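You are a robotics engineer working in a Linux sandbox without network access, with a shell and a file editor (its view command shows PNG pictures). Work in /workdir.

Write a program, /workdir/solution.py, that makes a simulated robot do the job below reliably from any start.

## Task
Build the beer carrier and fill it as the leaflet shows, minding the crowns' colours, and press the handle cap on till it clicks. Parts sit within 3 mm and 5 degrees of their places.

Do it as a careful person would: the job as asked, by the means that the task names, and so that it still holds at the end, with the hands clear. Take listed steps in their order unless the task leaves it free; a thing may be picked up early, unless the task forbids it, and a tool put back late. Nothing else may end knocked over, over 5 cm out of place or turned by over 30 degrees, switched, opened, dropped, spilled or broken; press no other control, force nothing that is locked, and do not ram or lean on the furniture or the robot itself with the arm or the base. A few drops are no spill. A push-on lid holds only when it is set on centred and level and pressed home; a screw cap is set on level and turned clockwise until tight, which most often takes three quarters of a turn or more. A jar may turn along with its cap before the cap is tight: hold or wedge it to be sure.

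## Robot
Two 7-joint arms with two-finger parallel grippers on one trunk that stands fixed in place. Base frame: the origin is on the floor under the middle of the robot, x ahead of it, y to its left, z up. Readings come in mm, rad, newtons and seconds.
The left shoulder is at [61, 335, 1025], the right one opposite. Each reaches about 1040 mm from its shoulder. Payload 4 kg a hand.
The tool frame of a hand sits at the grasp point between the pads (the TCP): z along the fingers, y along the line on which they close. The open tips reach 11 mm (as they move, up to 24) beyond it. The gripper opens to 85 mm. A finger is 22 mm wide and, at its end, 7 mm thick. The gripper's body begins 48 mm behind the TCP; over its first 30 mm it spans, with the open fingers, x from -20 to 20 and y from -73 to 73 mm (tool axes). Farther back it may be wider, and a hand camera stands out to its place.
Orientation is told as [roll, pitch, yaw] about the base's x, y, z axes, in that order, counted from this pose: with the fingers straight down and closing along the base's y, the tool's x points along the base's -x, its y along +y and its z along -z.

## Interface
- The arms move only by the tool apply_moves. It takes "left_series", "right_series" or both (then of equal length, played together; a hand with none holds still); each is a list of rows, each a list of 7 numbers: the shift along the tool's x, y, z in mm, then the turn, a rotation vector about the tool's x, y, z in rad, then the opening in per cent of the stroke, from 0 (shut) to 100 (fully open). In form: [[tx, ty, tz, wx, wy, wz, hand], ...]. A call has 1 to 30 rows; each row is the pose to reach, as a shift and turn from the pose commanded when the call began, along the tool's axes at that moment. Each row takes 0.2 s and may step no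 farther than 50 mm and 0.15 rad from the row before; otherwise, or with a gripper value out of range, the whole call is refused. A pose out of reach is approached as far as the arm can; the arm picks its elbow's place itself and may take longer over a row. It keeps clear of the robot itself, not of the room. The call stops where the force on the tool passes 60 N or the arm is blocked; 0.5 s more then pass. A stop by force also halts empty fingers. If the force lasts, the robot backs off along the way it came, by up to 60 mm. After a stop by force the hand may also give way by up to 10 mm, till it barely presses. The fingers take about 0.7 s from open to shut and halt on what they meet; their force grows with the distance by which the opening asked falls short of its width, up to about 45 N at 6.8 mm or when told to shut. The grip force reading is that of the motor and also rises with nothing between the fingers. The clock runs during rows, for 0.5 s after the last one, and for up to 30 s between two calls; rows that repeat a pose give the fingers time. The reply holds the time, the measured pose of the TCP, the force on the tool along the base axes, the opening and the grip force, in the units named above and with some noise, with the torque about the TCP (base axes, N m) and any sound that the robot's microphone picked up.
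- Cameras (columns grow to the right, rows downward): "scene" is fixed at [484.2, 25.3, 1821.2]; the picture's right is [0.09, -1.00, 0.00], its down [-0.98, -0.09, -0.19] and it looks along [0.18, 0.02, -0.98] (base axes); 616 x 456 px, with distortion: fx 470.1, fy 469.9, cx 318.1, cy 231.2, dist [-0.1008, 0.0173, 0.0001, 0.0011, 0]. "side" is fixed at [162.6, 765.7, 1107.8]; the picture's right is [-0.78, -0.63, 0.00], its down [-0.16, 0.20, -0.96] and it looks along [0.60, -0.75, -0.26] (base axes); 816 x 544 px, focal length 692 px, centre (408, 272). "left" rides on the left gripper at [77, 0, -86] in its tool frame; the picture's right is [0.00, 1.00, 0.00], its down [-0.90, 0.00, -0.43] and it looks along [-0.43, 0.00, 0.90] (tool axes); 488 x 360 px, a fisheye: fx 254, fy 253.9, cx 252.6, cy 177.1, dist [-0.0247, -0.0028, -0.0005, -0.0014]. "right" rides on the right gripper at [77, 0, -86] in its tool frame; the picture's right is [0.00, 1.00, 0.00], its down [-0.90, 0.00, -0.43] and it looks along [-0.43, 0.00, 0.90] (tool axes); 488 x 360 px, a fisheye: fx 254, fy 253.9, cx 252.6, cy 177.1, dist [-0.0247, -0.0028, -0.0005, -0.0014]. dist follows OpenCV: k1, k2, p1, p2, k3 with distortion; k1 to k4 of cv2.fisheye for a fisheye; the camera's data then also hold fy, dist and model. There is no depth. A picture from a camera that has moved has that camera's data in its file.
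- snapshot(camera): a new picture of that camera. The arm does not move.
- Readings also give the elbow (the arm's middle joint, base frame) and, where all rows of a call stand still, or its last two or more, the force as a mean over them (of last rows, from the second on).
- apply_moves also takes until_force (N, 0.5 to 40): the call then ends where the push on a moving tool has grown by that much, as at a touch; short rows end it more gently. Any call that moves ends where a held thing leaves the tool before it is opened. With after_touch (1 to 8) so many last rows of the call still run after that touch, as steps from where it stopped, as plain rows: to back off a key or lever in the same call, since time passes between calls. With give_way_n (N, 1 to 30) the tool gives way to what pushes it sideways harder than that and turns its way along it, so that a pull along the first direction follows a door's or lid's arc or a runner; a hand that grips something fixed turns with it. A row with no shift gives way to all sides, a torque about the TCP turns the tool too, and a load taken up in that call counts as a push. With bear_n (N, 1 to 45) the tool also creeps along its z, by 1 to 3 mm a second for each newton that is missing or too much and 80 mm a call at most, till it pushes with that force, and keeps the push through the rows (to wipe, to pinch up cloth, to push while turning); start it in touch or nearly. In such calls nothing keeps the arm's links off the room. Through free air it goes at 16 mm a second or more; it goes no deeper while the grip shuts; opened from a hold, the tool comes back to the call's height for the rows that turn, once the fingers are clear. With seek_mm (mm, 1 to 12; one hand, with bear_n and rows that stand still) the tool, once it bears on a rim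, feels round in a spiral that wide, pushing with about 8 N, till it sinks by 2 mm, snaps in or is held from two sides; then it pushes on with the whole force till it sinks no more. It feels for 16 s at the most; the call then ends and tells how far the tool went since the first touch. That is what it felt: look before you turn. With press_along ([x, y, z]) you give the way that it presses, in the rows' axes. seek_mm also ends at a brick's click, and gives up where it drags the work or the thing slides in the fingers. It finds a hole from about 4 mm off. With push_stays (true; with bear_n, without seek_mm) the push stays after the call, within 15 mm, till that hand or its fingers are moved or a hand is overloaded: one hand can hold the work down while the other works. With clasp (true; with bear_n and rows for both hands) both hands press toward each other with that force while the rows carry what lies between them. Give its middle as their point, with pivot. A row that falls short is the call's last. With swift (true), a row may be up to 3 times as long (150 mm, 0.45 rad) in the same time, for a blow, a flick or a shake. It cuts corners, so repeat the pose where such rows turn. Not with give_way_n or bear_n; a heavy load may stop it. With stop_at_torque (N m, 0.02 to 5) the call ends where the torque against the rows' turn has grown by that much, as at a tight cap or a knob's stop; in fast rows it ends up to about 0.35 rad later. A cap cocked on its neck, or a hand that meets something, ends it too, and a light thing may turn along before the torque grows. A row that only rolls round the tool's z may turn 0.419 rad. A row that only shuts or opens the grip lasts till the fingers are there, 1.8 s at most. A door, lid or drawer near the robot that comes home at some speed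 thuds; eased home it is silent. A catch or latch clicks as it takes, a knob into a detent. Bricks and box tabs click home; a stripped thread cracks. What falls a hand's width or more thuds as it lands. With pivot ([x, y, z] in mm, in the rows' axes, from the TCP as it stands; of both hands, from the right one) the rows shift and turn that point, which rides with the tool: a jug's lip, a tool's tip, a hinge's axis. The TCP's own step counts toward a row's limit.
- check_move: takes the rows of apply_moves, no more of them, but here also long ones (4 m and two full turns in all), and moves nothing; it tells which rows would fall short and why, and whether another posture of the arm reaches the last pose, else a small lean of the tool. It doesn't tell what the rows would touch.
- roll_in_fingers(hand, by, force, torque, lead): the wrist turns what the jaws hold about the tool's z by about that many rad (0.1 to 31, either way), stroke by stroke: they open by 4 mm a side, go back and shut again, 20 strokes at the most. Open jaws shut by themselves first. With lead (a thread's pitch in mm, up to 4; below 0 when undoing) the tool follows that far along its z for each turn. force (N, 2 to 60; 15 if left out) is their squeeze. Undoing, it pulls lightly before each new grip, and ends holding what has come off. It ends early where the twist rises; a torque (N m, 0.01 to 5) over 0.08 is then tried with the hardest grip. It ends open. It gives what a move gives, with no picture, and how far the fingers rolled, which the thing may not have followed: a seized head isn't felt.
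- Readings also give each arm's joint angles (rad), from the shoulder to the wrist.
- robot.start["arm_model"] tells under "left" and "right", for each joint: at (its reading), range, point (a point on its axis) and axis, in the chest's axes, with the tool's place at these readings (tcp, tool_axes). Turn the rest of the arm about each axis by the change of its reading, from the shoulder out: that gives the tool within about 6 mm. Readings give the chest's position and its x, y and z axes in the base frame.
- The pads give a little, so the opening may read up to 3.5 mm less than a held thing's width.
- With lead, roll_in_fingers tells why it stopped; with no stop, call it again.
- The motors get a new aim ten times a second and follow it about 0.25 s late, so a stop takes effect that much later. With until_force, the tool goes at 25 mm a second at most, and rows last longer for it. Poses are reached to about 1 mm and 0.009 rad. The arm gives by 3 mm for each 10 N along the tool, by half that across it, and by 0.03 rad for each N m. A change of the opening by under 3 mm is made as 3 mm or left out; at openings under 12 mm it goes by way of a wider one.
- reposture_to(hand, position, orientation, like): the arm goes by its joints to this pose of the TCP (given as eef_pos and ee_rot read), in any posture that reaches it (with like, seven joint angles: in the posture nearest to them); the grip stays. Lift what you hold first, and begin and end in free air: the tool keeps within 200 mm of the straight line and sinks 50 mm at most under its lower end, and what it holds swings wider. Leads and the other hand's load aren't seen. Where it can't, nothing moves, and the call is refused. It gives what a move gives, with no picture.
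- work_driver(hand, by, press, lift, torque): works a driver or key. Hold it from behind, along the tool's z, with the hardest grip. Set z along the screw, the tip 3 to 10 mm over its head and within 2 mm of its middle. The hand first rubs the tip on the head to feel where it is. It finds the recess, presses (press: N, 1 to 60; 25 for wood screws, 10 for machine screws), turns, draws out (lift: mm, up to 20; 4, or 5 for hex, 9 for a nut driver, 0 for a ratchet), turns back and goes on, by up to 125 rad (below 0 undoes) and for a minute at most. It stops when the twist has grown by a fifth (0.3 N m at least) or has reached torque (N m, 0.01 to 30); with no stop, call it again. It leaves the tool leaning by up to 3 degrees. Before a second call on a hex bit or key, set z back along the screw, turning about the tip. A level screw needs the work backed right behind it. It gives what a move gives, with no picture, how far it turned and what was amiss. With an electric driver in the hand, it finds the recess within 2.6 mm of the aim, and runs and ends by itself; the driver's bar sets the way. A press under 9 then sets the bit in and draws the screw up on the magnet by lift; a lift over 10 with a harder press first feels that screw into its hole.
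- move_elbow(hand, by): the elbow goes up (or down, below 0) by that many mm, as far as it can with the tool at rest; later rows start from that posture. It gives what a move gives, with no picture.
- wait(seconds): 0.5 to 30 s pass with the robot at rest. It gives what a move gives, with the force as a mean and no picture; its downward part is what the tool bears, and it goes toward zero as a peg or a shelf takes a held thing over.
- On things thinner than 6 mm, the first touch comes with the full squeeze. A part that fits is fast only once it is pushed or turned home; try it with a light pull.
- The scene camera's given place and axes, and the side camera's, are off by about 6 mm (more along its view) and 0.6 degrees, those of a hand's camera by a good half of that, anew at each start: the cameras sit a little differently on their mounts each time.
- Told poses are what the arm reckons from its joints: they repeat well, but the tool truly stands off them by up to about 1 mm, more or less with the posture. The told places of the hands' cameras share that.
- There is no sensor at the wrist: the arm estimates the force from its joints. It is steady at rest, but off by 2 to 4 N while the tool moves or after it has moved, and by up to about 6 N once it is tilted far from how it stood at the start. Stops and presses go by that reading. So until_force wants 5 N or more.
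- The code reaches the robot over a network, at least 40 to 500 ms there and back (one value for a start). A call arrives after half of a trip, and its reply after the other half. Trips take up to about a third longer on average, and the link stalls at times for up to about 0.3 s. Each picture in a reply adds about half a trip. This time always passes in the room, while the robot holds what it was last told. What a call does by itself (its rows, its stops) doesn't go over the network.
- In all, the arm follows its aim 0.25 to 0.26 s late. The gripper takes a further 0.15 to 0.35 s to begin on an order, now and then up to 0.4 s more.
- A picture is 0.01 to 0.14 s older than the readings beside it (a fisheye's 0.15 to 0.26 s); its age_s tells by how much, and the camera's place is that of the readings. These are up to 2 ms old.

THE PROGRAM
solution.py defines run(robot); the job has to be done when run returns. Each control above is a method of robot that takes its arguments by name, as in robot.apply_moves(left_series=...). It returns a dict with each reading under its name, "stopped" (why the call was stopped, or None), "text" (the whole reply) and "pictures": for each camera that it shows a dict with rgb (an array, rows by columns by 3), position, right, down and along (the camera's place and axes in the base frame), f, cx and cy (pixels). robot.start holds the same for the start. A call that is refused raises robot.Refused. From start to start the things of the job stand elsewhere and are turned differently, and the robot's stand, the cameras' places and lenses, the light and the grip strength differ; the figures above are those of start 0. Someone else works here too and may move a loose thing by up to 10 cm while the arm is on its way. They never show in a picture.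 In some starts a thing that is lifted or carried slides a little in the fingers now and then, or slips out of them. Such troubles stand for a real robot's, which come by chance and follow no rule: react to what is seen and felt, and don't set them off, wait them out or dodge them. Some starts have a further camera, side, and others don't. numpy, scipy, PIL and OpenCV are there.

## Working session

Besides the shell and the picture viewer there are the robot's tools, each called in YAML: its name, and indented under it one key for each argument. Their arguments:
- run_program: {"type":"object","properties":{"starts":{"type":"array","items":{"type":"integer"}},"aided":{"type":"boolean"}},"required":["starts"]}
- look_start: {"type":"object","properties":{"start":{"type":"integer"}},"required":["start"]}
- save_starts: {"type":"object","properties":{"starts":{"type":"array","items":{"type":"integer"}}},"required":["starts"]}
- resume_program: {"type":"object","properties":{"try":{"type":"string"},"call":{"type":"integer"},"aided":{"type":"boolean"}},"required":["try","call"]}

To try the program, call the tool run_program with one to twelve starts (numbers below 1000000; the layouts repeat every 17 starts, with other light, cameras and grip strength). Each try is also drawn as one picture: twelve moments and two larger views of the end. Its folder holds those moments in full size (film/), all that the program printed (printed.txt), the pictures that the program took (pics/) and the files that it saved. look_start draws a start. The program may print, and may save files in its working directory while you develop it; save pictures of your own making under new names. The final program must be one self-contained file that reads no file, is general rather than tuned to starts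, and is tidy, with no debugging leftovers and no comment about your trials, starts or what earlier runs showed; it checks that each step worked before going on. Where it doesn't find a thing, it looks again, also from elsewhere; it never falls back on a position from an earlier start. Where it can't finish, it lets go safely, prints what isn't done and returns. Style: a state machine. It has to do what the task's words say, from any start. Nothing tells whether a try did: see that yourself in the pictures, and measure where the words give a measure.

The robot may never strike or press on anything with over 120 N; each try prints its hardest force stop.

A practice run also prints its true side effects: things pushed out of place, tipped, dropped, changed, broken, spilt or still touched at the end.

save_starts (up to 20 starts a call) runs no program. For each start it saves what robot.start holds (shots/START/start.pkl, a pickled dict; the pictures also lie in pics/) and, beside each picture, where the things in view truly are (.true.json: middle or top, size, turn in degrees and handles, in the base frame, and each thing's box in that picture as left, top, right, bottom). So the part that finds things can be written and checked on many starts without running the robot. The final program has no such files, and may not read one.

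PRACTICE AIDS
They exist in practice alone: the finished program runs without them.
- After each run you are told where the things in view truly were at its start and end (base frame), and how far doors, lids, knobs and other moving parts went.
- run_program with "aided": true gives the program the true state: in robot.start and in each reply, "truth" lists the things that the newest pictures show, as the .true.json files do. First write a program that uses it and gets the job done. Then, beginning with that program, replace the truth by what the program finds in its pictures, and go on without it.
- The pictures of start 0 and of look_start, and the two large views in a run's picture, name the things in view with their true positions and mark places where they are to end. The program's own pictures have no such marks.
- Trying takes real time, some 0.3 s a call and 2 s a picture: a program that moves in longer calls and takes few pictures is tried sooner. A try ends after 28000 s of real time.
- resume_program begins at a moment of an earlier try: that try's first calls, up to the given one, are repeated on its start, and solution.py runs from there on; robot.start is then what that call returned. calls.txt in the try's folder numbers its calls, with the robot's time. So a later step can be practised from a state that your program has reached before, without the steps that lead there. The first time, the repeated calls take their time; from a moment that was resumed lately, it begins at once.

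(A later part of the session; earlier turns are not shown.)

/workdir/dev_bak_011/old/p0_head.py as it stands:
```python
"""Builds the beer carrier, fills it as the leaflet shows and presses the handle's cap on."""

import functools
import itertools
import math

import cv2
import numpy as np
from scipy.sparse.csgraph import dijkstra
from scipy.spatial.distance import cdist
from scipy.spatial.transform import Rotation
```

```bash
cd /workdir; cp -r dev dev_bak_012; wc -l dev/p*_*.py; cat dev/p0_head.py dev/p1_geometry.py dev/p2_solids.py
```

```text
    14 dev/p0_head.py
   150 dev/p1_geometry.py
   255 dev/p2_solids.py
   104 dev/p3_models.py
   265 dev/p4_fitting.py
   414 dev/p5_arms.py
   119 dev/p6_kit.py
   146 dev/p7_scene.py
   582 dev/p8_job.py
  2049 total
"""Builds the beer carrier, fills it as the leaflet shows and presses the handle's cap on."""

import collections
import contextlib
import enum
import functools
import itertools
import math

import cv2
import numpy as np
from scipy.sparse.csgraph import dijkstra
from scipy.spatial.distance import cdist
from scipy.spatial.transform import Rotation
# ----------------------------------------------------------------------------
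# Poses (4 x 4 matrices, mm) and cameras
# ----------------------------------------------------------------------------

TOOL_AT_REST = np.diag([-1.0, 1.0, -1.0])
GAMMA = 2.2
UP = np.array([0.0, 0.0, 1.0])
EYE, EYE_SLANT = (77.0, 0.0, -86.0), 25.5


def pose(position=(0, 0, 0), rotation=None):
    t = np.eye(4)
    t[:3, 3] = position
    if rotation is not None:
        t[:3, :3] = rotation
    return t


def shift(x=0.0, y=0.0, z=0.0):
    return pose((x, y, z))


def turn(axis, degrees):
    return pose(rotation=Rotation.from_euler(axis, degrees, degrees=True).as_matrix())


def inverse(t):
    return pose(-t[:3, :3].T @ t[:3, 3], t[:3, :3].T)


def apply(t, points):
    return np.asarray(points, float) @ t[:3, :3].T + t[:3, 3]


def nudge(six):
    """The pose for a shift and a rotation vector."""
    return pose(six[:3], Rotation.from_rotvec(six[3:]).as_matrix())


def offset(a, b):
    """Shift and rotation vector that lead from pose a to pose b, in a's axes."""
    t = inverse(a) @ b
    return np.r_[t[:3, 3], Rotation.from_matrix(t[:3, :3]).as_rotvec()]


def carried_over(t):
    """The matrix that turns a small nudge of a pose into that of the pose followed by t."""
    back = t[:3, :3].T
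    return np.block([[back, back @ np.cross(np.eye(3), t[:3, 3]).T], [np.zeros((3, 3)), back]])


def heading(t):
    """Direction of the pose's x axis seen from above, in degrees."""
    return math.degrees(math.atan2(t[1, 0], t[0, 0]))


def upright(position, degrees):
    return shift(*position) @ turn("z", degrees)


def wrap(degrees, period=360.0):
    return (degrees + period / 2) % period - period / 2


def unit(v):
    return v / np.maximum(np.linalg.norm(v, axis=-1, keepdims=True), 1e-9)


def hand_pose(position, azimuth, tilt):
    """Fingers down, then tilted towards the azimuth; the camera rides on the upper side."""
    return upright(position, azimuth) @ turn("y", -tilt) @ turn("x", 180)


def looking(target, distance, azimuth, tilt, above=12.0):
    """The hand's pose from which its camera has the target so many degrees above the picture's middle."""
    hand = hand_pose((0, 0, 0), azimuth, tilt)
    sight = (hand @ turn("y", above - EYE_SLANT))[:3, 2]
    return shift(*(np.asarray(target) - distance * sight - apply(hand, EYE))) @ hand


class View:
    """A picture and the camera that took it."""

    def __init__(self, picture, mount=None):
        axes = np.array([picture["right"], picture["down"], picture["along"]], float).T
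        self.told = pose(picture["position"], Rotation.from_matrix(axes).as_matrix())
        self.mount = mount
        self.pose = self.mounted
        self.focal = np.array([picture["f"], picture.get("fy", picture["f"])], float)
        self.centre = np.array([picture["cx"], picture["cy"]], float)
        self.fisheye = picture.get("model") == "fisheye"
        self.dist = np.r_[np.asarray(picture.get("dist", []), float), np.zeros(5)][:5]
        self.image = np.asarray(picture["rgb"], np.float32)
        self.linear = (self.image / 255) ** GAMMA
        self.hands = []

    @property
    def mounted(self):
        return self.told if self.mount is None else self.told @ self.mount.pose

    def pixels(self, local):
        """Pixels of points given in the camera's own axes."""
        k = self.dist
        if self.fisheye:
            r = np.hypot(local[..., 0], local[..., 1]) + 1e-9
            a = np.minimum(np.arctan2(r, local[..., 2]), 1.45)
            a2 = a * a
            bent = a * (1 + a2 * (k[0] + a2 * (k[1] + a2 * (k[2] + a2 * k[3]))))
            flat = local[..., :2] * (bent / r)[..., None]
        else:
            depth = np.maximum(local[..., 2], 1.0)
            x, y = np.clip(local[..., 0] / depth, -1.5, 1.5), np.clip(local[..., 1] / depth, -1.5, 1.5)
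            r2 = x * x + y * y
            gain = 1 + r2 * (k[0] + r2 * (k[1] + r2 * k[4]))
            flat = np.stack([x * gain + 2 * k[2] * x * y + k[3] * (r2 + 2 * x * x),
                             y * gain + 2 * k[3] * x * y + k[2] * (r2 + 2 * y * y)], -1)
        return flat * self.focal + self.centre

    def project(self, points):
        return self.pixels(apply(inverse(self.pose), points))

    def ridges(self):
        """For each of eight directions, how much each pixel looks like lying near an edge that runs so."""
        soft = cv2.GaussianBlur(self.image, (0, 0), 1.0)
        gain = np.sqrt(130 / (soft.mean(-1) + 30)) / 8
        across, down = cv2.Sobel(soft, cv2.CV_32F, 1, 0), cv2.Sobel(soft, cv2.CV_32F, 0, 1)
        sizes = [gain * np.linalg.norm(down * math.cos(a) - across * math.sin(a), axis=-1)
                 for a in np.arange(8) * math.pi / 8]
        maps = []
        for i, size in enumerate(sizes):
            clean = np.maximum(size - sizes[i - 4], 0)
            near = cv2.GaussianBlur(cv2.dilate(clean ** 2 / (clean ** 2 + 7.0 ** 2), np.ones((3, 3))), (0, 0), 1.5)
            maps.append(near - 0.6 * cv2.GaussianBlur(near, (0, 0), 10))
        return np.array(maps)

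    def shows(self, pixels, margin=3.0):
        height, width = self.image.shape[:2]
        inside = ((pixels >= margin) & (pixels <= np.array([width, height]) - 1 - margin)).all(-1)
        if self.fisheye:
            inside &= np.linalg.norm((pixels - self.centre) / self.focal, axis=-1) < 1.02
        return inside

    def light(self, pixels):
        """The picture in linear light, sampled at a two-dimensional array of pixels."""
        grid = pixels.astype(np.float32)
        return cv2.remap(self.linear, grid[..., 0], grid[..., 1], cv2.INTER_CUBIC, borderMode=cv2.BORDER_REPLICATE)

    def colours(self, pixels):
        return 255 * np.maximum(self.light(pixels), 0) ** (1 / GAMMA)
# ----------------------------------------------------------------------------
# Solids: every thing is a union of extruded or turned outlines
# ----------------------------------------------------------------------------

ALONG_Z = np.eye(3)
ALONG_Y = np.array([[1.0, 0, 0], [0, 0, -1], [0, 1, 0]])
ALONG_X = np.array([[0.0, 0, 1], [1, 0, 0], [0, 1, 0]])


class Outline:
    """A flat shape with holes."""

    def __init__(self, border, holes=()):
        self.rings = [self.wound(border, 1)] + [self.wound(hole, -1) for hole in holes]
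        self.starts = np.vstack(self.rings)
        self.sides = np.vstack([np.roll(ring, -1, 0) - ring for ring in self.rings])

    @staticmethod
    def wound(ring, sense):
        ring = np.array(ring, float)
        following = np.roll(ring, -1, 0)
        area = np.sum(ring[:, 0] * following[:, 1] - ring[:, 1] * following[:, 0])
        return ring if area * sense > 0 else ring[::-1]

    def encloses(self, flat):
        rel = flat[:, None] - self.starts
        spans = (rel[..., 1] < 0) != (rel[..., 1] < self.sides[:, 1])
        left = (self.sides[:, 0] * rel[..., 1] - self.sides[:, 1] * rel[..., 0]) * self.sides[:, 1] > 0
        return (spans & left).sum(1) % 2 == 1

    def distance(self, flat):
        """Signed distance of points, below zero inside."""
        rel = flat[:, None] - self.starts
        along = np.clip((rel * self.sides).sum(-1) / (self.sides ** 2).sum(-1), 0, 1)
        gap = np.linalg.norm(rel - along[..., None] * self.sides, axis=-1).min(1)
        return np.where(self.encloses(flat), -gap, gap)

    def meets(self, first, way):
        """Which of the segments touch the shape."""
        rel = self.starts - first[:, None]
        det = way[:, None, 0] * self.sides[:, 1] - way[:, None, 1] * self.sides[:, 0]
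        det[np.abs(det) < 1e-9] = 1e-9
        on_way = (rel[..., 0] * self.sides[:, 1] - rel[..., 1] * self.sides[:, 0]) / det
        on_side = (rel[..., 0] * way[:, None, 1] - rel[..., 1] * way[:, None, 0]) / det
        crosses = ((on_way > 0) & (on_way < 1) & (on_side >= 0) & (on_side <= 1)).any(1)
        return crosses | self.encloses(first + way / 2)


def edge_samples(a, b, first, second, sharp, spacing):
    """Rows of point, direction, both faces' normals and whether the edge is sharp."""
    length = np.linalg.norm(b - a)
    trim = 1.0 if length > 6 else 0.0
    count = int(max(1, round((length - 2 * trim) / (spacing if length > 25 else spacing / 2))))
    steps = trim + (np.arange(count) + 0.5) * (length - 2 * trim) / count
    return np.c_[a + np.outer(steps, (b - a) / length), np.tile(np.r_[(b - a) / length, first, second, sharp], (count, 1))]


def through_box(box, points, eye):
    """The sight lines from the points to the eye, and at which shares of them they enter and leave the box."""
    ray = eye - points
    ray[np.abs(ray) < 1e-6] = 1e-6
    limits = (box[:, None] - points) / ray
    return ray, np.maximum(limits.min(0).max(1), 0), np.minimum(limits.max(0).min(1), 1)


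class Shape:
    """Part of a solid; its axes map its own (u, v, depth) to the solid's."""

    def blocks(self, points, eye):
        """Which sight lines from the points to the eye pass through the shape."""
        local = points @ self.axes
        ray, enter, leave = through_box(self.box, local, eye @ self.axes)
        hit = leave > enter
        if hit.any():
            hit[hit] = self.meets(local[hit] + ray[hit] * enter[hit, None], ray[hit] * (leave - enter)[hit, None])
        return hit

    def edges(self, spacing):
        rows = np.vstack([edge_samples(*edge, spacing) for edge in self.lines()])
        rows[:, :12] = (rows[:, :12].reshape(-1, 3) @ self.axes.T).reshape(-1, 12)
        return rows


class Prism(Shape):
    """An outline extruded from low to high."""

    def __init__(self, border, low, high, axes=ALONG_Z, holes=()):
        self.outline, self.low, self.high, self.axes = Outline(border, holes), low, high, axes
        self.box = np.array([np.r_[self.outline.starts.min(0), low], np.r_[self.outline.starts.max(0), high]])

    def distance(self, points):
        local = points @ self.axes
        across = self.outline.distance(local[:, :2])
        deep = np.maximum(self.low - local[:, 2], local[:, 2] - self.high)
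        return np.hypot(np.maximum(across, 0), np.maximum(deep, 0)) + np.minimum(np.maximum(across, deep), 0)

    def meets(self, first, way):
        return self.outline.meets(first[:, :2], way[:, :2])

    def lines(self):
        for ring in self.outline.rings:
            sides = unit(np.roll(ring, -1, 0) - ring)
            normals = np.c_[sides[:, 1], -sides[:, 0], np.zeros(len(ring))]
            for i, corner in enumerate(ring):
                following = ring[(i + 1) % len(ring)]
                yield np.r_[corner, self.low], np.r_[following, self.low], normals[i], -UP, 1
                yield np.r_[corner, self.high], np.r_[following, self.high], normals[i], UP, 1
                yield (np.r_[corner, self.low], np.r_[corner, self.high], normals[i - 1], normals[i],
                       normals[i - 1] @ normals[i] < 0.5)


class Turned(Shape):
    """A profile of (radius, depth) from the axis round to the axis, turned about it."""

    FACETS = 32

    def __init__(self, profile, axes=ALONG_Z):
        self.profile, self.outline, self.axes = np.array(profile, float), Outline(mirrored(profile)), axes
        (_, low), (radius, high) = self.profile.min(0), self.profile.max(0)
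        self.box = np.array([[-radius, -radius, low], [radius, radius, high]])

    @staticmethod
    def flat(local):
        return np.c_[np.hypot(local[:, 0], local[:, 1]), local[:, 2]]

    def distance(self, points):
        return self.outline.distance(self.flat(points @ self.axes))

    def meets(self, first, way):
        along = first[:, None] + np.linspace(0.03, 0.97, 12)[:, None] * way[:, None]
        return self.outline.encloses(self.flat(along.reshape(-1, 3))).reshape(len(first), -1).any(1)

    def lines(self):
        sides = unit(np.diff(self.profile, axis=0))
        normals = np.c_[sides[:, 1], -sides[:, 0]]

        def spun(flat, facet):
            angle = facet * 2 * math.pi / self.FACETS
            return np.array([flat[0] * math.cos(angle), flat[0] * math.sin(angle), flat[1]])

        for facet in range(self.FACETS):
            for i, (corner, following) in enumerate(zip(self.profile, self.profile[1:])):
                if i > 0:
                    yield (spun(corner, facet), spun(corner, facet + 1), spun(normals[i - 1], facet + 0.5),
                           spun(normals[i], facet + 0.5), normals[i - 1] @ normals[i] < 0.5)
                if abs(corner[1] - following[1]) > 2.5 and min(corner[0], following[0]) > 0:
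                    yield (spun(corner, facet), spun(following, facet), spun(normals[i], facet - 0.5),
                           spun(normals[i], facet + 0.5), 0)


class Solid:
    """A union of shapes; crisp tells from their points which edges show well in pictures."""

    def __init__(self, shapes, spacing=4.0, crisp=None):
        self.shapes, self.spacing, self.crisp = shapes, spacing, crisp
        corners = np.vstack([shape.box @ shape.axes.T for shape in shapes])
        self.box = np.array([corners.min(0), corners.max(0)])

    def edges(self):
        """Edge samples, without the seams where two shapes join."""
        kept = []
        for shape in self.shapes:
            rows = shape.edges(self.spacing)
            for other in self.shapes:
                for sense in (1, -1) if other is not shape else ():
                    rows = rows[other.distance(rows[:, :3] + 0.2 * sense * (rows[:, 6:9] - rows[:, 9:12])) > -0.1]
            kept.append(rows)
        rows = np.vstack(kept)
        return rows if self.crisp is None else rows[self.crisp(*rows[:, :3].T)]

    def skin(self):
        """A few points, as balls without size, that stand for the solid where it is carried."""
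        points = np.vstack([shape.edges(10.0)[:, :3] for shape in self.shapes])
        points = points[np.unique(np.floor(points / 9), axis=0, return_index=True)[1]]
        return np.c_[points, np.zeros(len(points))]

    def distance(self, points):
        return np.min([shape.distance(points) for shape in self.shapes], 0)

    def blocks(self, points, eye):
        _, enter, leave = through_box(self.box, points, eye)
        hit = leave > enter
        if hit.any():
            hit[hit] = np.any([shape.blocks(points[hit], eye) for shape in self.shapes], 0)
        return hit


class Thing:
    """A solid at a pose, and where it is expected: within its play of a seat on its anchor."""

    def __init__(self, name, solid, place=None):
        self.name, self.solid, self.pose = name, solid, np.eye(4) if place is None else place
        self.anchor, self.riders, self.hints = None, [], []
        self.seat, self.play, self.pivot = self.pose, np.zeros(6), np.eye(4)

    def rest_on(self, anchor, seat, play, pivot=np.eye(4)):
        """Without an anchor the seat is in the base frame; the play holds along and about the pivot's axes."""
        if self.anchor is not None:
            self.anchor.riders.remove(self)
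        self.anchor, self.seat, self.play, self.pivot = anchor, seat, np.array(play, float), pivot
        if anchor is not None:
            anchor.riders.append(self)
        return self

    @property
    def expected(self):
        return self.seat if self.anchor is None else self.anchor.pose @ self.seat

    @property
    def family(self):
        return [self] + [thing for rider in self.riders for thing in rider.family]

    def move_to(self, place):
        change = place @ inverse(self.pose)
        for thing in self.family:
            moved = change @ thing.pose
            thing.pose = pose(moved[:3, 3], Rotation.from_matrix(moved[:3, :3]).as_matrix())

    def put(self, place):
        """Move it to a place and expect it there from now on, with its riders in their seats."""
        self.move_to(place)
        for rider in self.family[1:]:
            rider.pose = rider.expected
        self.seat = self.pose if self.anchor is None else inverse(self.anchor.pose) @ self.pose

    def blocks(self, points, eye):
        back = inverse(self.pose)
        return self.solid.blocks(apply(back, points), apply(back, eye))

    def clearance(self, balls, within=30.0):
        """The least gap to any of the balls (rows of centre and radius), told up to a limit."""
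        local = apply(inverse(self.pose), balls[:, :3])
        box = self.solid.box
        rough = np.linalg.norm(np.maximum(np.maximum(box[0] - local, local - box[1]), 0), axis=1) - balls[:, 3]
        near = rough < within
        return min(within, (self.solid.distance(local[near]) - balls[near, 3]).min()) if near.any() else within


def rectangle(u0, u1, v0, v1):
    return [(u0, v0), (u1, v0), (u1, v1), (u0, v1)]


def circle(radius, u=0.0, v=0.0, corners=32):
    angles = np.arange(corners) * 2 * np.pi / corners
    return np.c_[u + radius * np.cos(angles), v + radius * np.sin(angles)]


def mirrored(half):
    return list(half) + [(-u, v) for u, v in reversed(half) if u != 0]


def block(x0, x1, y0, y1, z0, z1):
    return Prism(rectangle(x0, x1, y0, y1), z0, z1)
```

```bash
cd /workdir; cat dev/p3_models.py dev/p4_fitting.py
```

```text
# ----------------------------------------------------------------------------
# The kit's parts and the gripper
# ----------------------------------------------------------------------------

TABLE_Z, TABLE_FRONT = 740.0, 505.0
PANEL_Y, RAIL_X, CROSS_Y, BOARD_Z, HANDLE_Z = 101.2, 67.1, 33.1, 40.0, 222.0
TENON_X, PEG_Y, FLOOR_TOP = 36.0, 112.5, 24.0
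TRAY_TOP = 8.7
LOOSE = (20, 20, 0.7, 0.001, 0.001, 0.2)
RACK_ROWS = (119.4, 77.3, 35.3, -3.7, -42.8, -81.8, -120.7)
PEG_ROWS, PEG_COLUMN = (105.3, 53.0, 0.8, -51.5), -68.3


def floor_solid():
    """The floor in the carrier's frame: x away from the robot, y to its left."""
    quarter = [(63, 96.5), (51, 96.5), (51, 128), (49, 132), (23, 132), (21, 128), (21, 96.5)]
    half = [(x, -y) for x, y in reversed(quarter)] + quarter
    holes = [rectangle(x - 6.6, x + 6.6, y - 6.5, y + 6.5) for x in (TENON_X, -TENON_X) for y in (PEG_Y, -PEG_Y)]
    return Solid([Prism(mirrored(half), 15, FLOOR_TOP, holes=holes), block(-50, 50, -85, 85, 0, 15)],
                 crisp=lambda x, y, z: (np.abs(y) < 128) & (z > 14.5))


def panel_solid():
    crown = [(25 * math.cos(a), HANDLE_Z + 25 * math.sin(a)) for a in np.radians(np.linspace(12.5, 90, 8))[:-1]]
    slot = [(RAIL_X + 3.5, 100), (RAIL_X + 3.5, 70), (RAIL_X - 3.5, 70), (RAIL_X - 3.5, 100)]
    half = [(85, 0), (85, 100)] + slot + [(52, 100)] + crown + [(0, HANDLE_Z + 25)]
    holes = [rectangle(x - 15.5, x + 15.5, 14.5, 24.5) for x in (TENON_X, -TENON_X)]
    return Solid([Prism(mirrored(half), -4.5, 4.5, ALONG_Y, holes + [circle(9.5, 0, HANDLE_Z)])])


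def board_solid(length, from_below, from_above, gap_below=7.2):
    border = [(-length / 2, 0)]
    for x in from_below:
        border += [(x - gap_below / 2, 0), (x - gap_below / 2, 30), (x + gap_below / 2, 30), (x + gap_below / 2, 0)]
    border += [(length / 2, 0), (length / 2, 60)]
    for x in reversed(from_above):
        border += [(x + 4.1, 60), (x + 3.6, 30), (x - 3.6, 30), (x - 4.1, 60)]
    return Solid([Prism(border + [(-length / 2, 60)], -3, 3, ALONG_Y)])


def tray_solid(length, holders):
    """A base with pairs of holder strips, each given by middle, length, half gap and height."""
    strips = [block(x - long / 2, x + long / 2, y + side * gap, y + side * (gap + 5.5), 8, 8 + height)
              for x, y, long, gap, height in holders for side in (1, -1)]
    return Solid([block(-length / 2, length / 2, -135, 135, 0, 8)] + strips, 6.0, crisp=lambda x, y, z: (z > 7) & (z < 9) & (
        np.maximum(np.abs(x) / length * 2, np.abs(y) / 135) > 0.99))


def linkage(gap):
    """How far the fingertips have come forward at an opening, and where the outer knuckle is (y, z)."""
    across = 37 - (85.4 - gap) / 2
    ahead = math.sqrt(57.5 ** 2 - across ** 2) - 44
    swing = math.atan2(44 + ahead, across) - math.atan2(44, 37) - 0.117
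    return ahead, np.array([30.6 + 31.7 * math.cos(swing), -83.5 + 31.7 * math.sin(swing)])


@functools.lru_cache(maxsize=None)
def gripper_solid(gap, pad=2.5):
    """What the hand hides from a camera, in tool axes, at an opening and grown by pad."""
    (z, knuckle), y = linkage(gap), gap / 2
    tip = rectangle(y - pad, y + 7.5 + pad, z - 27, z + 11 + pad)
    link = [(y - pad, z - 26 + pad), (y + 14 + pad, z - 23 + pad), (y + 31 + pad, z - 36 + pad),
            (knuckle[0] + 8 + pad, knuckle[1]), (knuckle[0], -92), (4, -92), (6 - pad, -72), (y - pad, z - 37)]
    prisms = [block(-20 - pad, 20 + pad, -38, 38, -100, -63 + pad), block(-60, -30, -25, 25, -128, -78),
              Prism(circle(40, corners=12), -150, -98), Prism(circle(48, corners=12), -350, -150)]
    for side in (1, -1):
        prisms.append(Prism([(side * u, v) for u, v in tip], -11 - pad, 11 + pad, ALONG_X))
        prisms.append(Prism([(side * u, v) for u, v in link], -19.5 - pad, 19.5 + pad, ALONG_X))
    return Solid(prisms)


@functools.lru_cache(maxsize=None)
def gripper_balls(gap):
    """Balls (centre and radius, tool axes) that cover the hand and the wrist at an opening."""
    (z, knuckle), y = linkage(gap), gap / 2
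    finger = [(x, y + 3.7, z + 7.3 - 7.5 * i, 3.9) for x in (-7.5, 0, 7.5) for i in range(5)]
    finger += [(x, y + u, z - v, 6) for x in (-8, 0, 8) for u, v in ((7, 31), (16, 35), (25, 40))]
    for share in (0.25, 0.5, 0.75, 1.0):
        u, v = np.array([y + 25, z - 40]) * (1 - share) + knuckle * share
        finger += [(x, u, v, 7.5) for x in (-12, 0, 12)]
    finger += [(x, y + 7 + (6 - y) * share, z - 33 - (44 + z) * share, 7) for x in (-13, 13) for share in (0.15, 0.4, 0.65)]
    half = finger + [(0, 22, -83, 21), (0, 42, -85, 16), (-46, 11, -92, 16), (-46, 11, -114, 16),
                     (64, 26, -154, 25)]
    middle = [(0, 0, -82, 21), (0, 0, -130, 42), (80, 0, -99, 22), (52, 0, -116, 12), (60, 0, -154, 26)]
    middle += [(0, 0, -165 - 30 * i, 48) for i in range(5)]
    return np.array(half + [(x, -u, v, r) for x, u, v, r in half] + middle, float)


FINGER_HULL = np.array([(0, y, z, 26) for y in (-48, -16, 16, 48) for z in (-50, -25, 0)], float)
FLOOR = floor_solid()
PANEL = panel_solid()
RAIL = board_solid(244, (-PANEL_Y, PANEL_Y), (-CROSS_Y, CROSS_Y), 10.2)
CROSS_DIVIDER = board_solid(164, (-RAIL_X, RAIL_X), (0,))
LONG_DIVIDER = board_solid(191, (-CROSS_Y, CROSS_Y), ())
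PEG = Solid([Prism(mirrored([(6, 0), (6, 19), (11, 19), (11, 47)]), -6, 6, ALONG_Y)], crisp=lambda x, y, z: z > 2)
BOTTLE = Solid([Turned([(0, 0), (27.4, 0), (27.4, 104), (20.3, 122), (12.7, 141), (12.7, 162), (14.5, 162),
                        (14.1, 170), (0, 170)])], 8.0)
HANDLE = Solid([Turned([(0, -22), (11, -22), (15, -18), (15, 0), (9, 0), (9, 227.5), (6.5, 231), (0, 231)], ALONG_X)])
CAP = Solid([Turned([(0, 18), (9.5, 18), (10.2, 0), (15, 0), (15, 18.7), (11.4, 22.3), (0, 22.3)])])
RACK = tray_solid(300, [(0, y, long, gap, 14) for y, long, gap in
                        zip(RACK_ROWS, (126, 126, 135, 135, 115, 100, 100), (4.8, 4.8, 3.3, 3.3, 3.3, 3.3, 3.3))])
MAT = tray_solid(310, [(PEG_COLUMN, y, 26, 6.9, 16) for y in PEG_ROWS])
TABLE = Solid([block(330, 1280, -590, 660, 690, TABLE_Z), block(-200, 1000, -1200, -590, 0, 930)])
LEAFLET = Solid([Prism([(0, 0), (180, 0), (135, 275)], -260, 260, ALONG_Y)])
# ----------------------------------------------------------------------------
# Fitting solids to the edges in pictures
# ----------------------------------------------------------------------------

PROFILE_STEP = 0.5
MOUNT_PLAY = (3.0, 3.0, 6.0, 0.006, 0.006, 0.006)
VIEW_PLAY = (0.7, 0.7, 0.7, 0.0015, 0.0015, 0.0015)


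def visible_edges(view, thing, scenery):
    """The thing's edge samples that the view shows, and which of them are on its outline."""
    rows, eye = thing.solid.edges, view.pose[:3, 3]
    sight = unit(apply(inverse(thing.pose), eye) - rows[:, :3])
    faces = np.c_[(sight * rows[:, 6:9]).sum(1), (sight * rows[:, 9:12]).sum(1)] > 0
    outline = faces[:, 0] != faces[:, 1]
    seen = outline | (faces[:, 0] & (rows[:, 12] > 0))
    rows, outline, sight = rows[seen], outline[seen], sight[seen]
    seen = view.shows(view.project(apply(thing.pose, rows[:, :3])))
    lifted = apply(thing.pose, rows[:, :3] + 0.15 * (rows[:, 6:9] + rows[:, 9:12]) + 0.3 * sight)
    for other in [thing] + [t for t in scenery if t is not thing]:
        if seen.any():
            seen[seen] = ~other.blocks(lifted[seen], eye)
    return rows[seen], outline[seen]


class EdgeMatch:
    """The visible edge samples of one thing in one view, with the picture's contrast across them."""

    def __init__(self, view, thing, scenery):
        self.view, self.thing = view, thing
        rows, outline = visible_edges(view, thing, view.hands + scenery)
        pixels = view.project(apply(thing.pose, rows[:, :3]))
        along = view.project(apply(thing.pose, rows[:, :3] + 0.5 * rows[:, 3:6])) - pixels
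        keep = np.linalg.norm(along, axis=1) > 0.06
        along = unit(along)
        normal = np.c_[-along[:, 1], along[:, 0]]
        keep &= ~self.crowded(pixels, along, normal, outline)
        self.local, self.pixels, self.along, self.normal = rows[keep, :3], pixels[keep], along[keep], normal[keep]
        self.outline, self.count = outline[keep], int(keep.sum())

    @staticmethod
    def crowded(pixels, along, normal, outline):
        """Samples so close beside a parallel edge that the two blur into one."""
        across = np.abs(normal @ pixels.T - (normal * pixels).sum(1)[:, None])
        beside = (np.abs(along @ pixels.T - (along * pixels).sum(1)[:, None]) < 4) & (np.abs(along @ along.T) > 0.95)
        differs = outline[None] != outline[:, None]
        return (beside & (across < 2.5) & (across > 0.6) & (differs | (across > 1.2))).any(1)

    def read_profiles(self, reach):
        """Edges are placed in linear light, where blur does not shift them, and rated as they look."""
        self.steps = np.arange(-reach, reach + 0.01, PROFILE_STEP)
        wide = np.arange(-reach - 1, reach + 1.01, PROFILE_STEP)
        line = self.pixels[:, None] + wide[:, None] * self.normal[:, None]
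        light = np.maximum(sum(self.view.light(line + s * self.along[:, None]) for s in (-1.2, 0, 1.2)) / 3, 0)
        colour = 255 * light ** (1 / GAMMA)
        size, look = (np.linalg.norm(c[:, 4:] - c[:, :-4] + c[:, 3:-1] - c[:, 1:-3], axis=-1) / 3
                      for c in (light, colour))
        look = look * np.sqrt(130 / (colour[:, 2:-2].mean(-1) + 30))
        nearby = cv2.dilate(look.astype(np.float32), np.ones((1, 11), np.uint8))[:, 1:-1]
        before, here, after, look = size[:, :-2], size[:, 1:-1], size[:, 2:], look[:, 1:-1]
        peak = (here >= before) & (here > after) & (look > 3.0) & (look > 0.4 * nearby)
        bend = np.minimum(before - 2 * here + after, -1e-9)
        self.places = self.steps[1:-1] + PROFILE_STEP * np.clip((before - after) / (2 * bend), -0.5, 0.5)
        self.strength = peak * look ** 2 / (look ** 2 + 9.0 ** 2)
        return self

    def slopes(self):
        """Normal offsets at the present poses, and their change with the thing's and the camera's pose."""
        to_camera = inverse(self.view.pose) @ self.thing.pose
        local = apply(to_camera, self.local)
        pixels = self.view.pixels(local)
        moved = self.view.pixels(local[:, None] + 0.05 * np.eye(3))
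        by_camera = ((moved - pixels[:, None]) * self.normal[:, None]).sum(-1) / 0.05
        by_thing = by_camera @ to_camera[:3, :3]
        return (((pixels - self.pixels) * self.normal).sum(1),
                np.c_[by_thing, np.cross(self.local, by_thing)],
                -np.c_[by_camera, np.cross(local, by_camera)])

    def nearest(self, offsets, width):
        """For each sample the miss to the likeliest edge near the offset, and that edge's weight."""
        miss = self.places - offsets[:, None]
        weight = self.strength * np.exp(-0.5 * (miss / width) ** 2)
        best = weight.argmax(1)[:, None]
        return np.take_along_axis(miss, best, 1)[:, 0], np.take_along_axis(weight, best, 1)[:, 0]

    def evidence(self, width):
        """How much each place on the profiles looks like an edge, above that profile's average."""
        span = int(3 * width / PROFILE_STEP)
        padded = np.pad(self.strength, ((0, 0), (span + 1, span + 1))).astype(np.float32)
        spread = np.max([math.exp(-0.5 * ((i - span) * PROFILE_STEP / width) ** 2) * padded[:, i:i + len(self.steps)]
                         for i in range(2 * span + 1)], 0)
        return spread - spread.mean(1, keepdims=True)


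def matches_of(views, things, scenery):
    found = [EdgeMatch(view, thing, scenery) for view in views for thing in things]
    return [match for match in found if match.count >= 4]


def search(views, thing, scenery, spans, keep, width=1.3):
    """The likeliest poses of the thing with its riders on a grid; spans are half ranges at its pivot."""
    spans, frame = np.asarray(spans, float), thing.pose @ thing.pivot
    matches = matches_of(views, thing.family, scenery)
    if not matches:
        return []
    speeds = [m.slopes()[1] @ carried_over(inverse(frame) @ m.thing.pose) * spans for m in matches]
    sizes = np.abs(np.vstack(speeds))
    reach = float(np.clip(np.ceil(np.percentile(sizes.sum(1), 90)) + 3, 5, 60))
    counts = np.ceil(np.percentile(sizes, 90, axis=0) / (1.2 * width))
    while np.prod(2 * counts + 1) > 12000:
        counts, width = np.ceil(counts * 0.8 - 0.2), width / 0.8
    axes = [np.linspace(-1, 1, 2 * int(n) + 1) if n else np.zeros(1) for n in counts]
    grid = np.stack(np.meshgrid(*axes, indexing="ij"), -1).reshape(-1, 6).astype(np.float32)
    score, stride = np.zeros(len(grid), np.float32), math.ceil(len(sizes) / 900)
    for match, speed in zip(matches, speeds):
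        table = np.pad(match.read_profiles(reach).evidence(width)[::stride], ((0, 0), (1, 1)))
        index = grid @ (speed[::stride].T / PROFILE_STEP).astype(np.float32) + (reach / PROFILE_STEP + 1.5)
        score += table[np.arange(len(table)), np.clip(index.astype(np.int32), 0, table.shape[1] - 1)].sum(1)
    score -= 0.03 * score.max() * (grid ** 2).sum(1)
    peaks = []
    while len(peaks) < keep and np.isfinite(score).any():
        peaks.append(grid[score.argmax()] * spans)
        score[(np.abs(grid * spans - peaks[-1]) < np.repeat((2.0, 0.025), 3)).all(1)] = -np.inf
    return [frame @ nudge(peak) @ inverse(thing.pivot) for peak in peaks]


def sweep(views, thing, stances, corners, step=6.0, keep=5):
    """The likeliest poses of a thing and its riders: each stance is tried all over a level rectangle."""
    before, peaks = thing.pose, []
    low, high = np.array(corners, float)
    tiles = np.maximum(np.round((high - low) / 130), 1)
    size = (high - low) / tiles
    shifts = np.stack(np.meshgrid(*[np.arange(-s / 2, s / 2, step) for s in size], [0.0]), -1).reshape(-1, 3)
    for tile in itertools.product(*[range(int(n)) for n in tiles]):
        middle = shift(*(low + (np.array(tile) + 0.5) * size))
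        for stance in stances:
            thing.move_to(middle @ stance)
            score = sum(outline_scores(view, thing.family, shifts) for view in views)
            for _ in range(2):
                best = score.argmax()
                peaks.append((score[best], shift(*shifts[best]) @ thing.pose))
                score[np.linalg.norm(shifts - shifts[best], axis=1) < 15] = -np.inf
    thing.move_to(before)
    chosen = []
    for _, place in sorted(peaks, key=lambda peak: -peak[0]):
        gaps = [offset(place, other) for other in chosen]
        if len(chosen) < keep and all(np.linalg.norm(g[:3]) > 12 or np.linalg.norm(g[3:]) > 0.2 for g in gaps):
            chosen.append(place)
    return chosen


def outline_scores(view, things, shifts):
    """How well the things' outlines lie on edges of the view, for each shift."""
    points, ahead = [np.zeros((0, 3))], [np.zeros((0, 3))]
    for thing in things:
        rows, outline = visible_edges(view, thing, things)
        points.append(apply(thing.pose, rows[outline, :3]))
        ahead.append(apply(thing.pose, rows[outline, :3] + rows[outline, 3:6]))
    points, ahead = np.vstack(points), np.vstack(ahead)
    stride = max(1, math.ceil(len(points) / 130))
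    points, ahead = points[::stride], ahead[::stride]
    along = view.project(ahead) - view.project(points)
    bins = np.round(np.arctan2(along[:, 1], along[:, 0]) * 8 / np.pi).astype(int) % 8
    pixels = view.project(points + shifts[:, None])
    inside = view.shows(pixels)
    columns, rows = np.moveaxis(np.round(pixels).astype(int) * inside[..., None], -1, 0)
    return stride * (view.ridges[bins, rows, columns] * inside).sum(1)


class Mount:
    """How a camera sits on its hand, as a change to its told pose."""

    def __init__(self, view, tool):
        self.roots = {side: inverse(view.told) @ tool @ shift(11.0, 47.0 * side, -26.9) for side in (1, -1)}
        self.sightings = {side: [] for side in self.roots}
        self.read_fingers(view)

    def read_fingers(self, view):
        """Start afresh from the light strips on the open fingers, which give linear equations for the change."""
        slopes, misses = [np.diag(1 / np.array(MOUNT_PLAY))], [np.zeros(6)]
        for side, root in self.roots.items():
            self.sightings[side].append(self.strip_root(view, root, side))
            sight = unit(np.median(self.sightings[side], 0))
            across = (np.eye(3) - np.outer(sight, sight)) / 0.1
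            slopes.append(across @ np.c_[np.eye(3), np.cross(np.eye(3), root[:3, 3]).T])
            misses.append(across @ root[:3, 3])
        self.slopes, self.misses = np.vstack(slopes), np.hstack(misses)
        self.pose = nudge(np.linalg.lstsq(self.slopes, self.misses, rcond=None)[0])

    @staticmethod
    def strip_root(view, frame, side):
        """Where a strip seems to begin, in the camera's axes; it should do so at the frame and run along its z."""
        y, z = np.meshgrid(np.arange(-210, 210) / 10, np.arange(-260, 420) / 10)
        points = apply(frame, np.stack([0 * y, side * y, z], -1))
        light = np.maximum(view.light(view.pixels(points)).mean(-1), 0) + 0.002

        def patch(width, length, aside, ahead):
            return np.roll(cv2.blur(light, (width, length)), (-ahead, -aside), (0, 1))

        def rise(profile):
            return np.gradient(cv2.GaussianBlur(profile[None], (0, 0), 3)[0])

        borders = np.maximum(patch(8, 150, 34, 90), patch(8, 150, -34, 90))
        contrast = np.minimum(patch(30, 150, 0, 90) / borders, patch(14, 20, 10, 20) / patch(14, 20, 10, -20))
        row, column = np.unravel_index((contrast * (np.abs(y) < 17) * (np.abs(z) < 22)).argmax(), y.shape)
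        across = rise(light[row + 20:row + 170].mean(0))
        column += (across[column - 36:column].argmax() + across[column:column + 36].argmin() - 36) // 2
        along = rise(light[:, column + 4:column + 18].mean(1))
        return points[row - 25 + along[row - 25:row + 25].argmax(), column]


def refine(views, things, scenery, view_play, calibrating=False):
    """Least-squares fit of the things, each within its play, and of the views to the edges.

    When calibrating, the cameras' mounts are fitted as well."""
    mounts = list({view.mount for view in views}) if calibrating else []
    slots = {key: 6 * i + np.arange(6) for i, key in enumerate(list(things) + list(views) + mounts)}
    slack = {view: offset(view.mounted, view.pose) for view in views}

    def observe(slopes, miss, weight):
        index = np.concatenate([slots[key] for key in slopes])
        matrix = np.hstack(list(slopes.values()))
        normal[np.ix_(index, index)] += (matrix.T * weight) @ matrix
        right[index] += (matrix.T * weight) @ miss

    for width in (2.0, 1.2, 0.8) if view_play == VIEW_PLAY and not mounts else (3.0, 2.0, 1.2, 0.8):
        matches = [match.read_profiles(math.ceil(2 * width + 2)) for match in matches_of(views, things, scenery)]
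        for _ in range(3):
            normal, right = np.zeros((6 * len(slots),) * 2), np.zeros(6 * len(slots))
            for thing in things:
                slopes = {thing: carried_over(thing.pivot)}
                if thing.anchor in slots:
                    slopes[thing.anchor] = -carried_over(thing.seat @ thing.pivot)
                observe(slopes, offset(thing.pose @ thing.pivot, thing.expected @ thing.pivot),
                        1 / np.maximum(thing.play, 1e-4) ** 2)
            for view in views:
                observe({view: np.eye(6)}, -slack[view], 1 / np.square(view_play))
            for mount in mounts:
                observe({mount: mount.slopes}, mount.misses - mount.slopes @ offset(np.eye(4), mount.pose), 1.0)
            for match in matches:
                offsets, by_thing, by_camera = match.slopes()
                miss, weight = match.nearest(offsets, width)
                slopes = {match.thing: by_thing, match.view: by_camera, **({match.view.mount: by_camera} if mounts else {})}
                observe(slopes, miss, weight)
            step = np.linalg.solve(normal, right)
            for thing in things:
                thing.pose = thing.pose @ nudge(step[slots[thing]])
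            for mount in mounts:
                mount.pose = mount.pose @ nudge(step[slots[mount]])
            for view in views:
                slack[view] += step[slots[view]]
                view.pose = view.mounted @ nudge(slack[view])


def agreement(views, things, scenery):
    """The share of the things' visible outline that lies on edges in the pictures, and its length."""
    weights = [m.read_profiles(4).nearest(np.zeros(m.count), 0.9)[1][m.outline] for m in matches_of(views, things, scenery)]
    weights = np.concatenate(weights + [np.zeros(0)])
    return (float(np.mean(weights > 0.25)) if len(weights) else 0.0), len(weights)


def support(views, things, scenery):
    """How many of the things' edge samples lie on edges in the pictures, less a share of those that don't."""
    return sum(m.read_profiles(4).nearest(np.zeros(m.count), 0.7)[1].sum() - 0.4 * m.count
               for m in matches_of(views, things, scenery))
```

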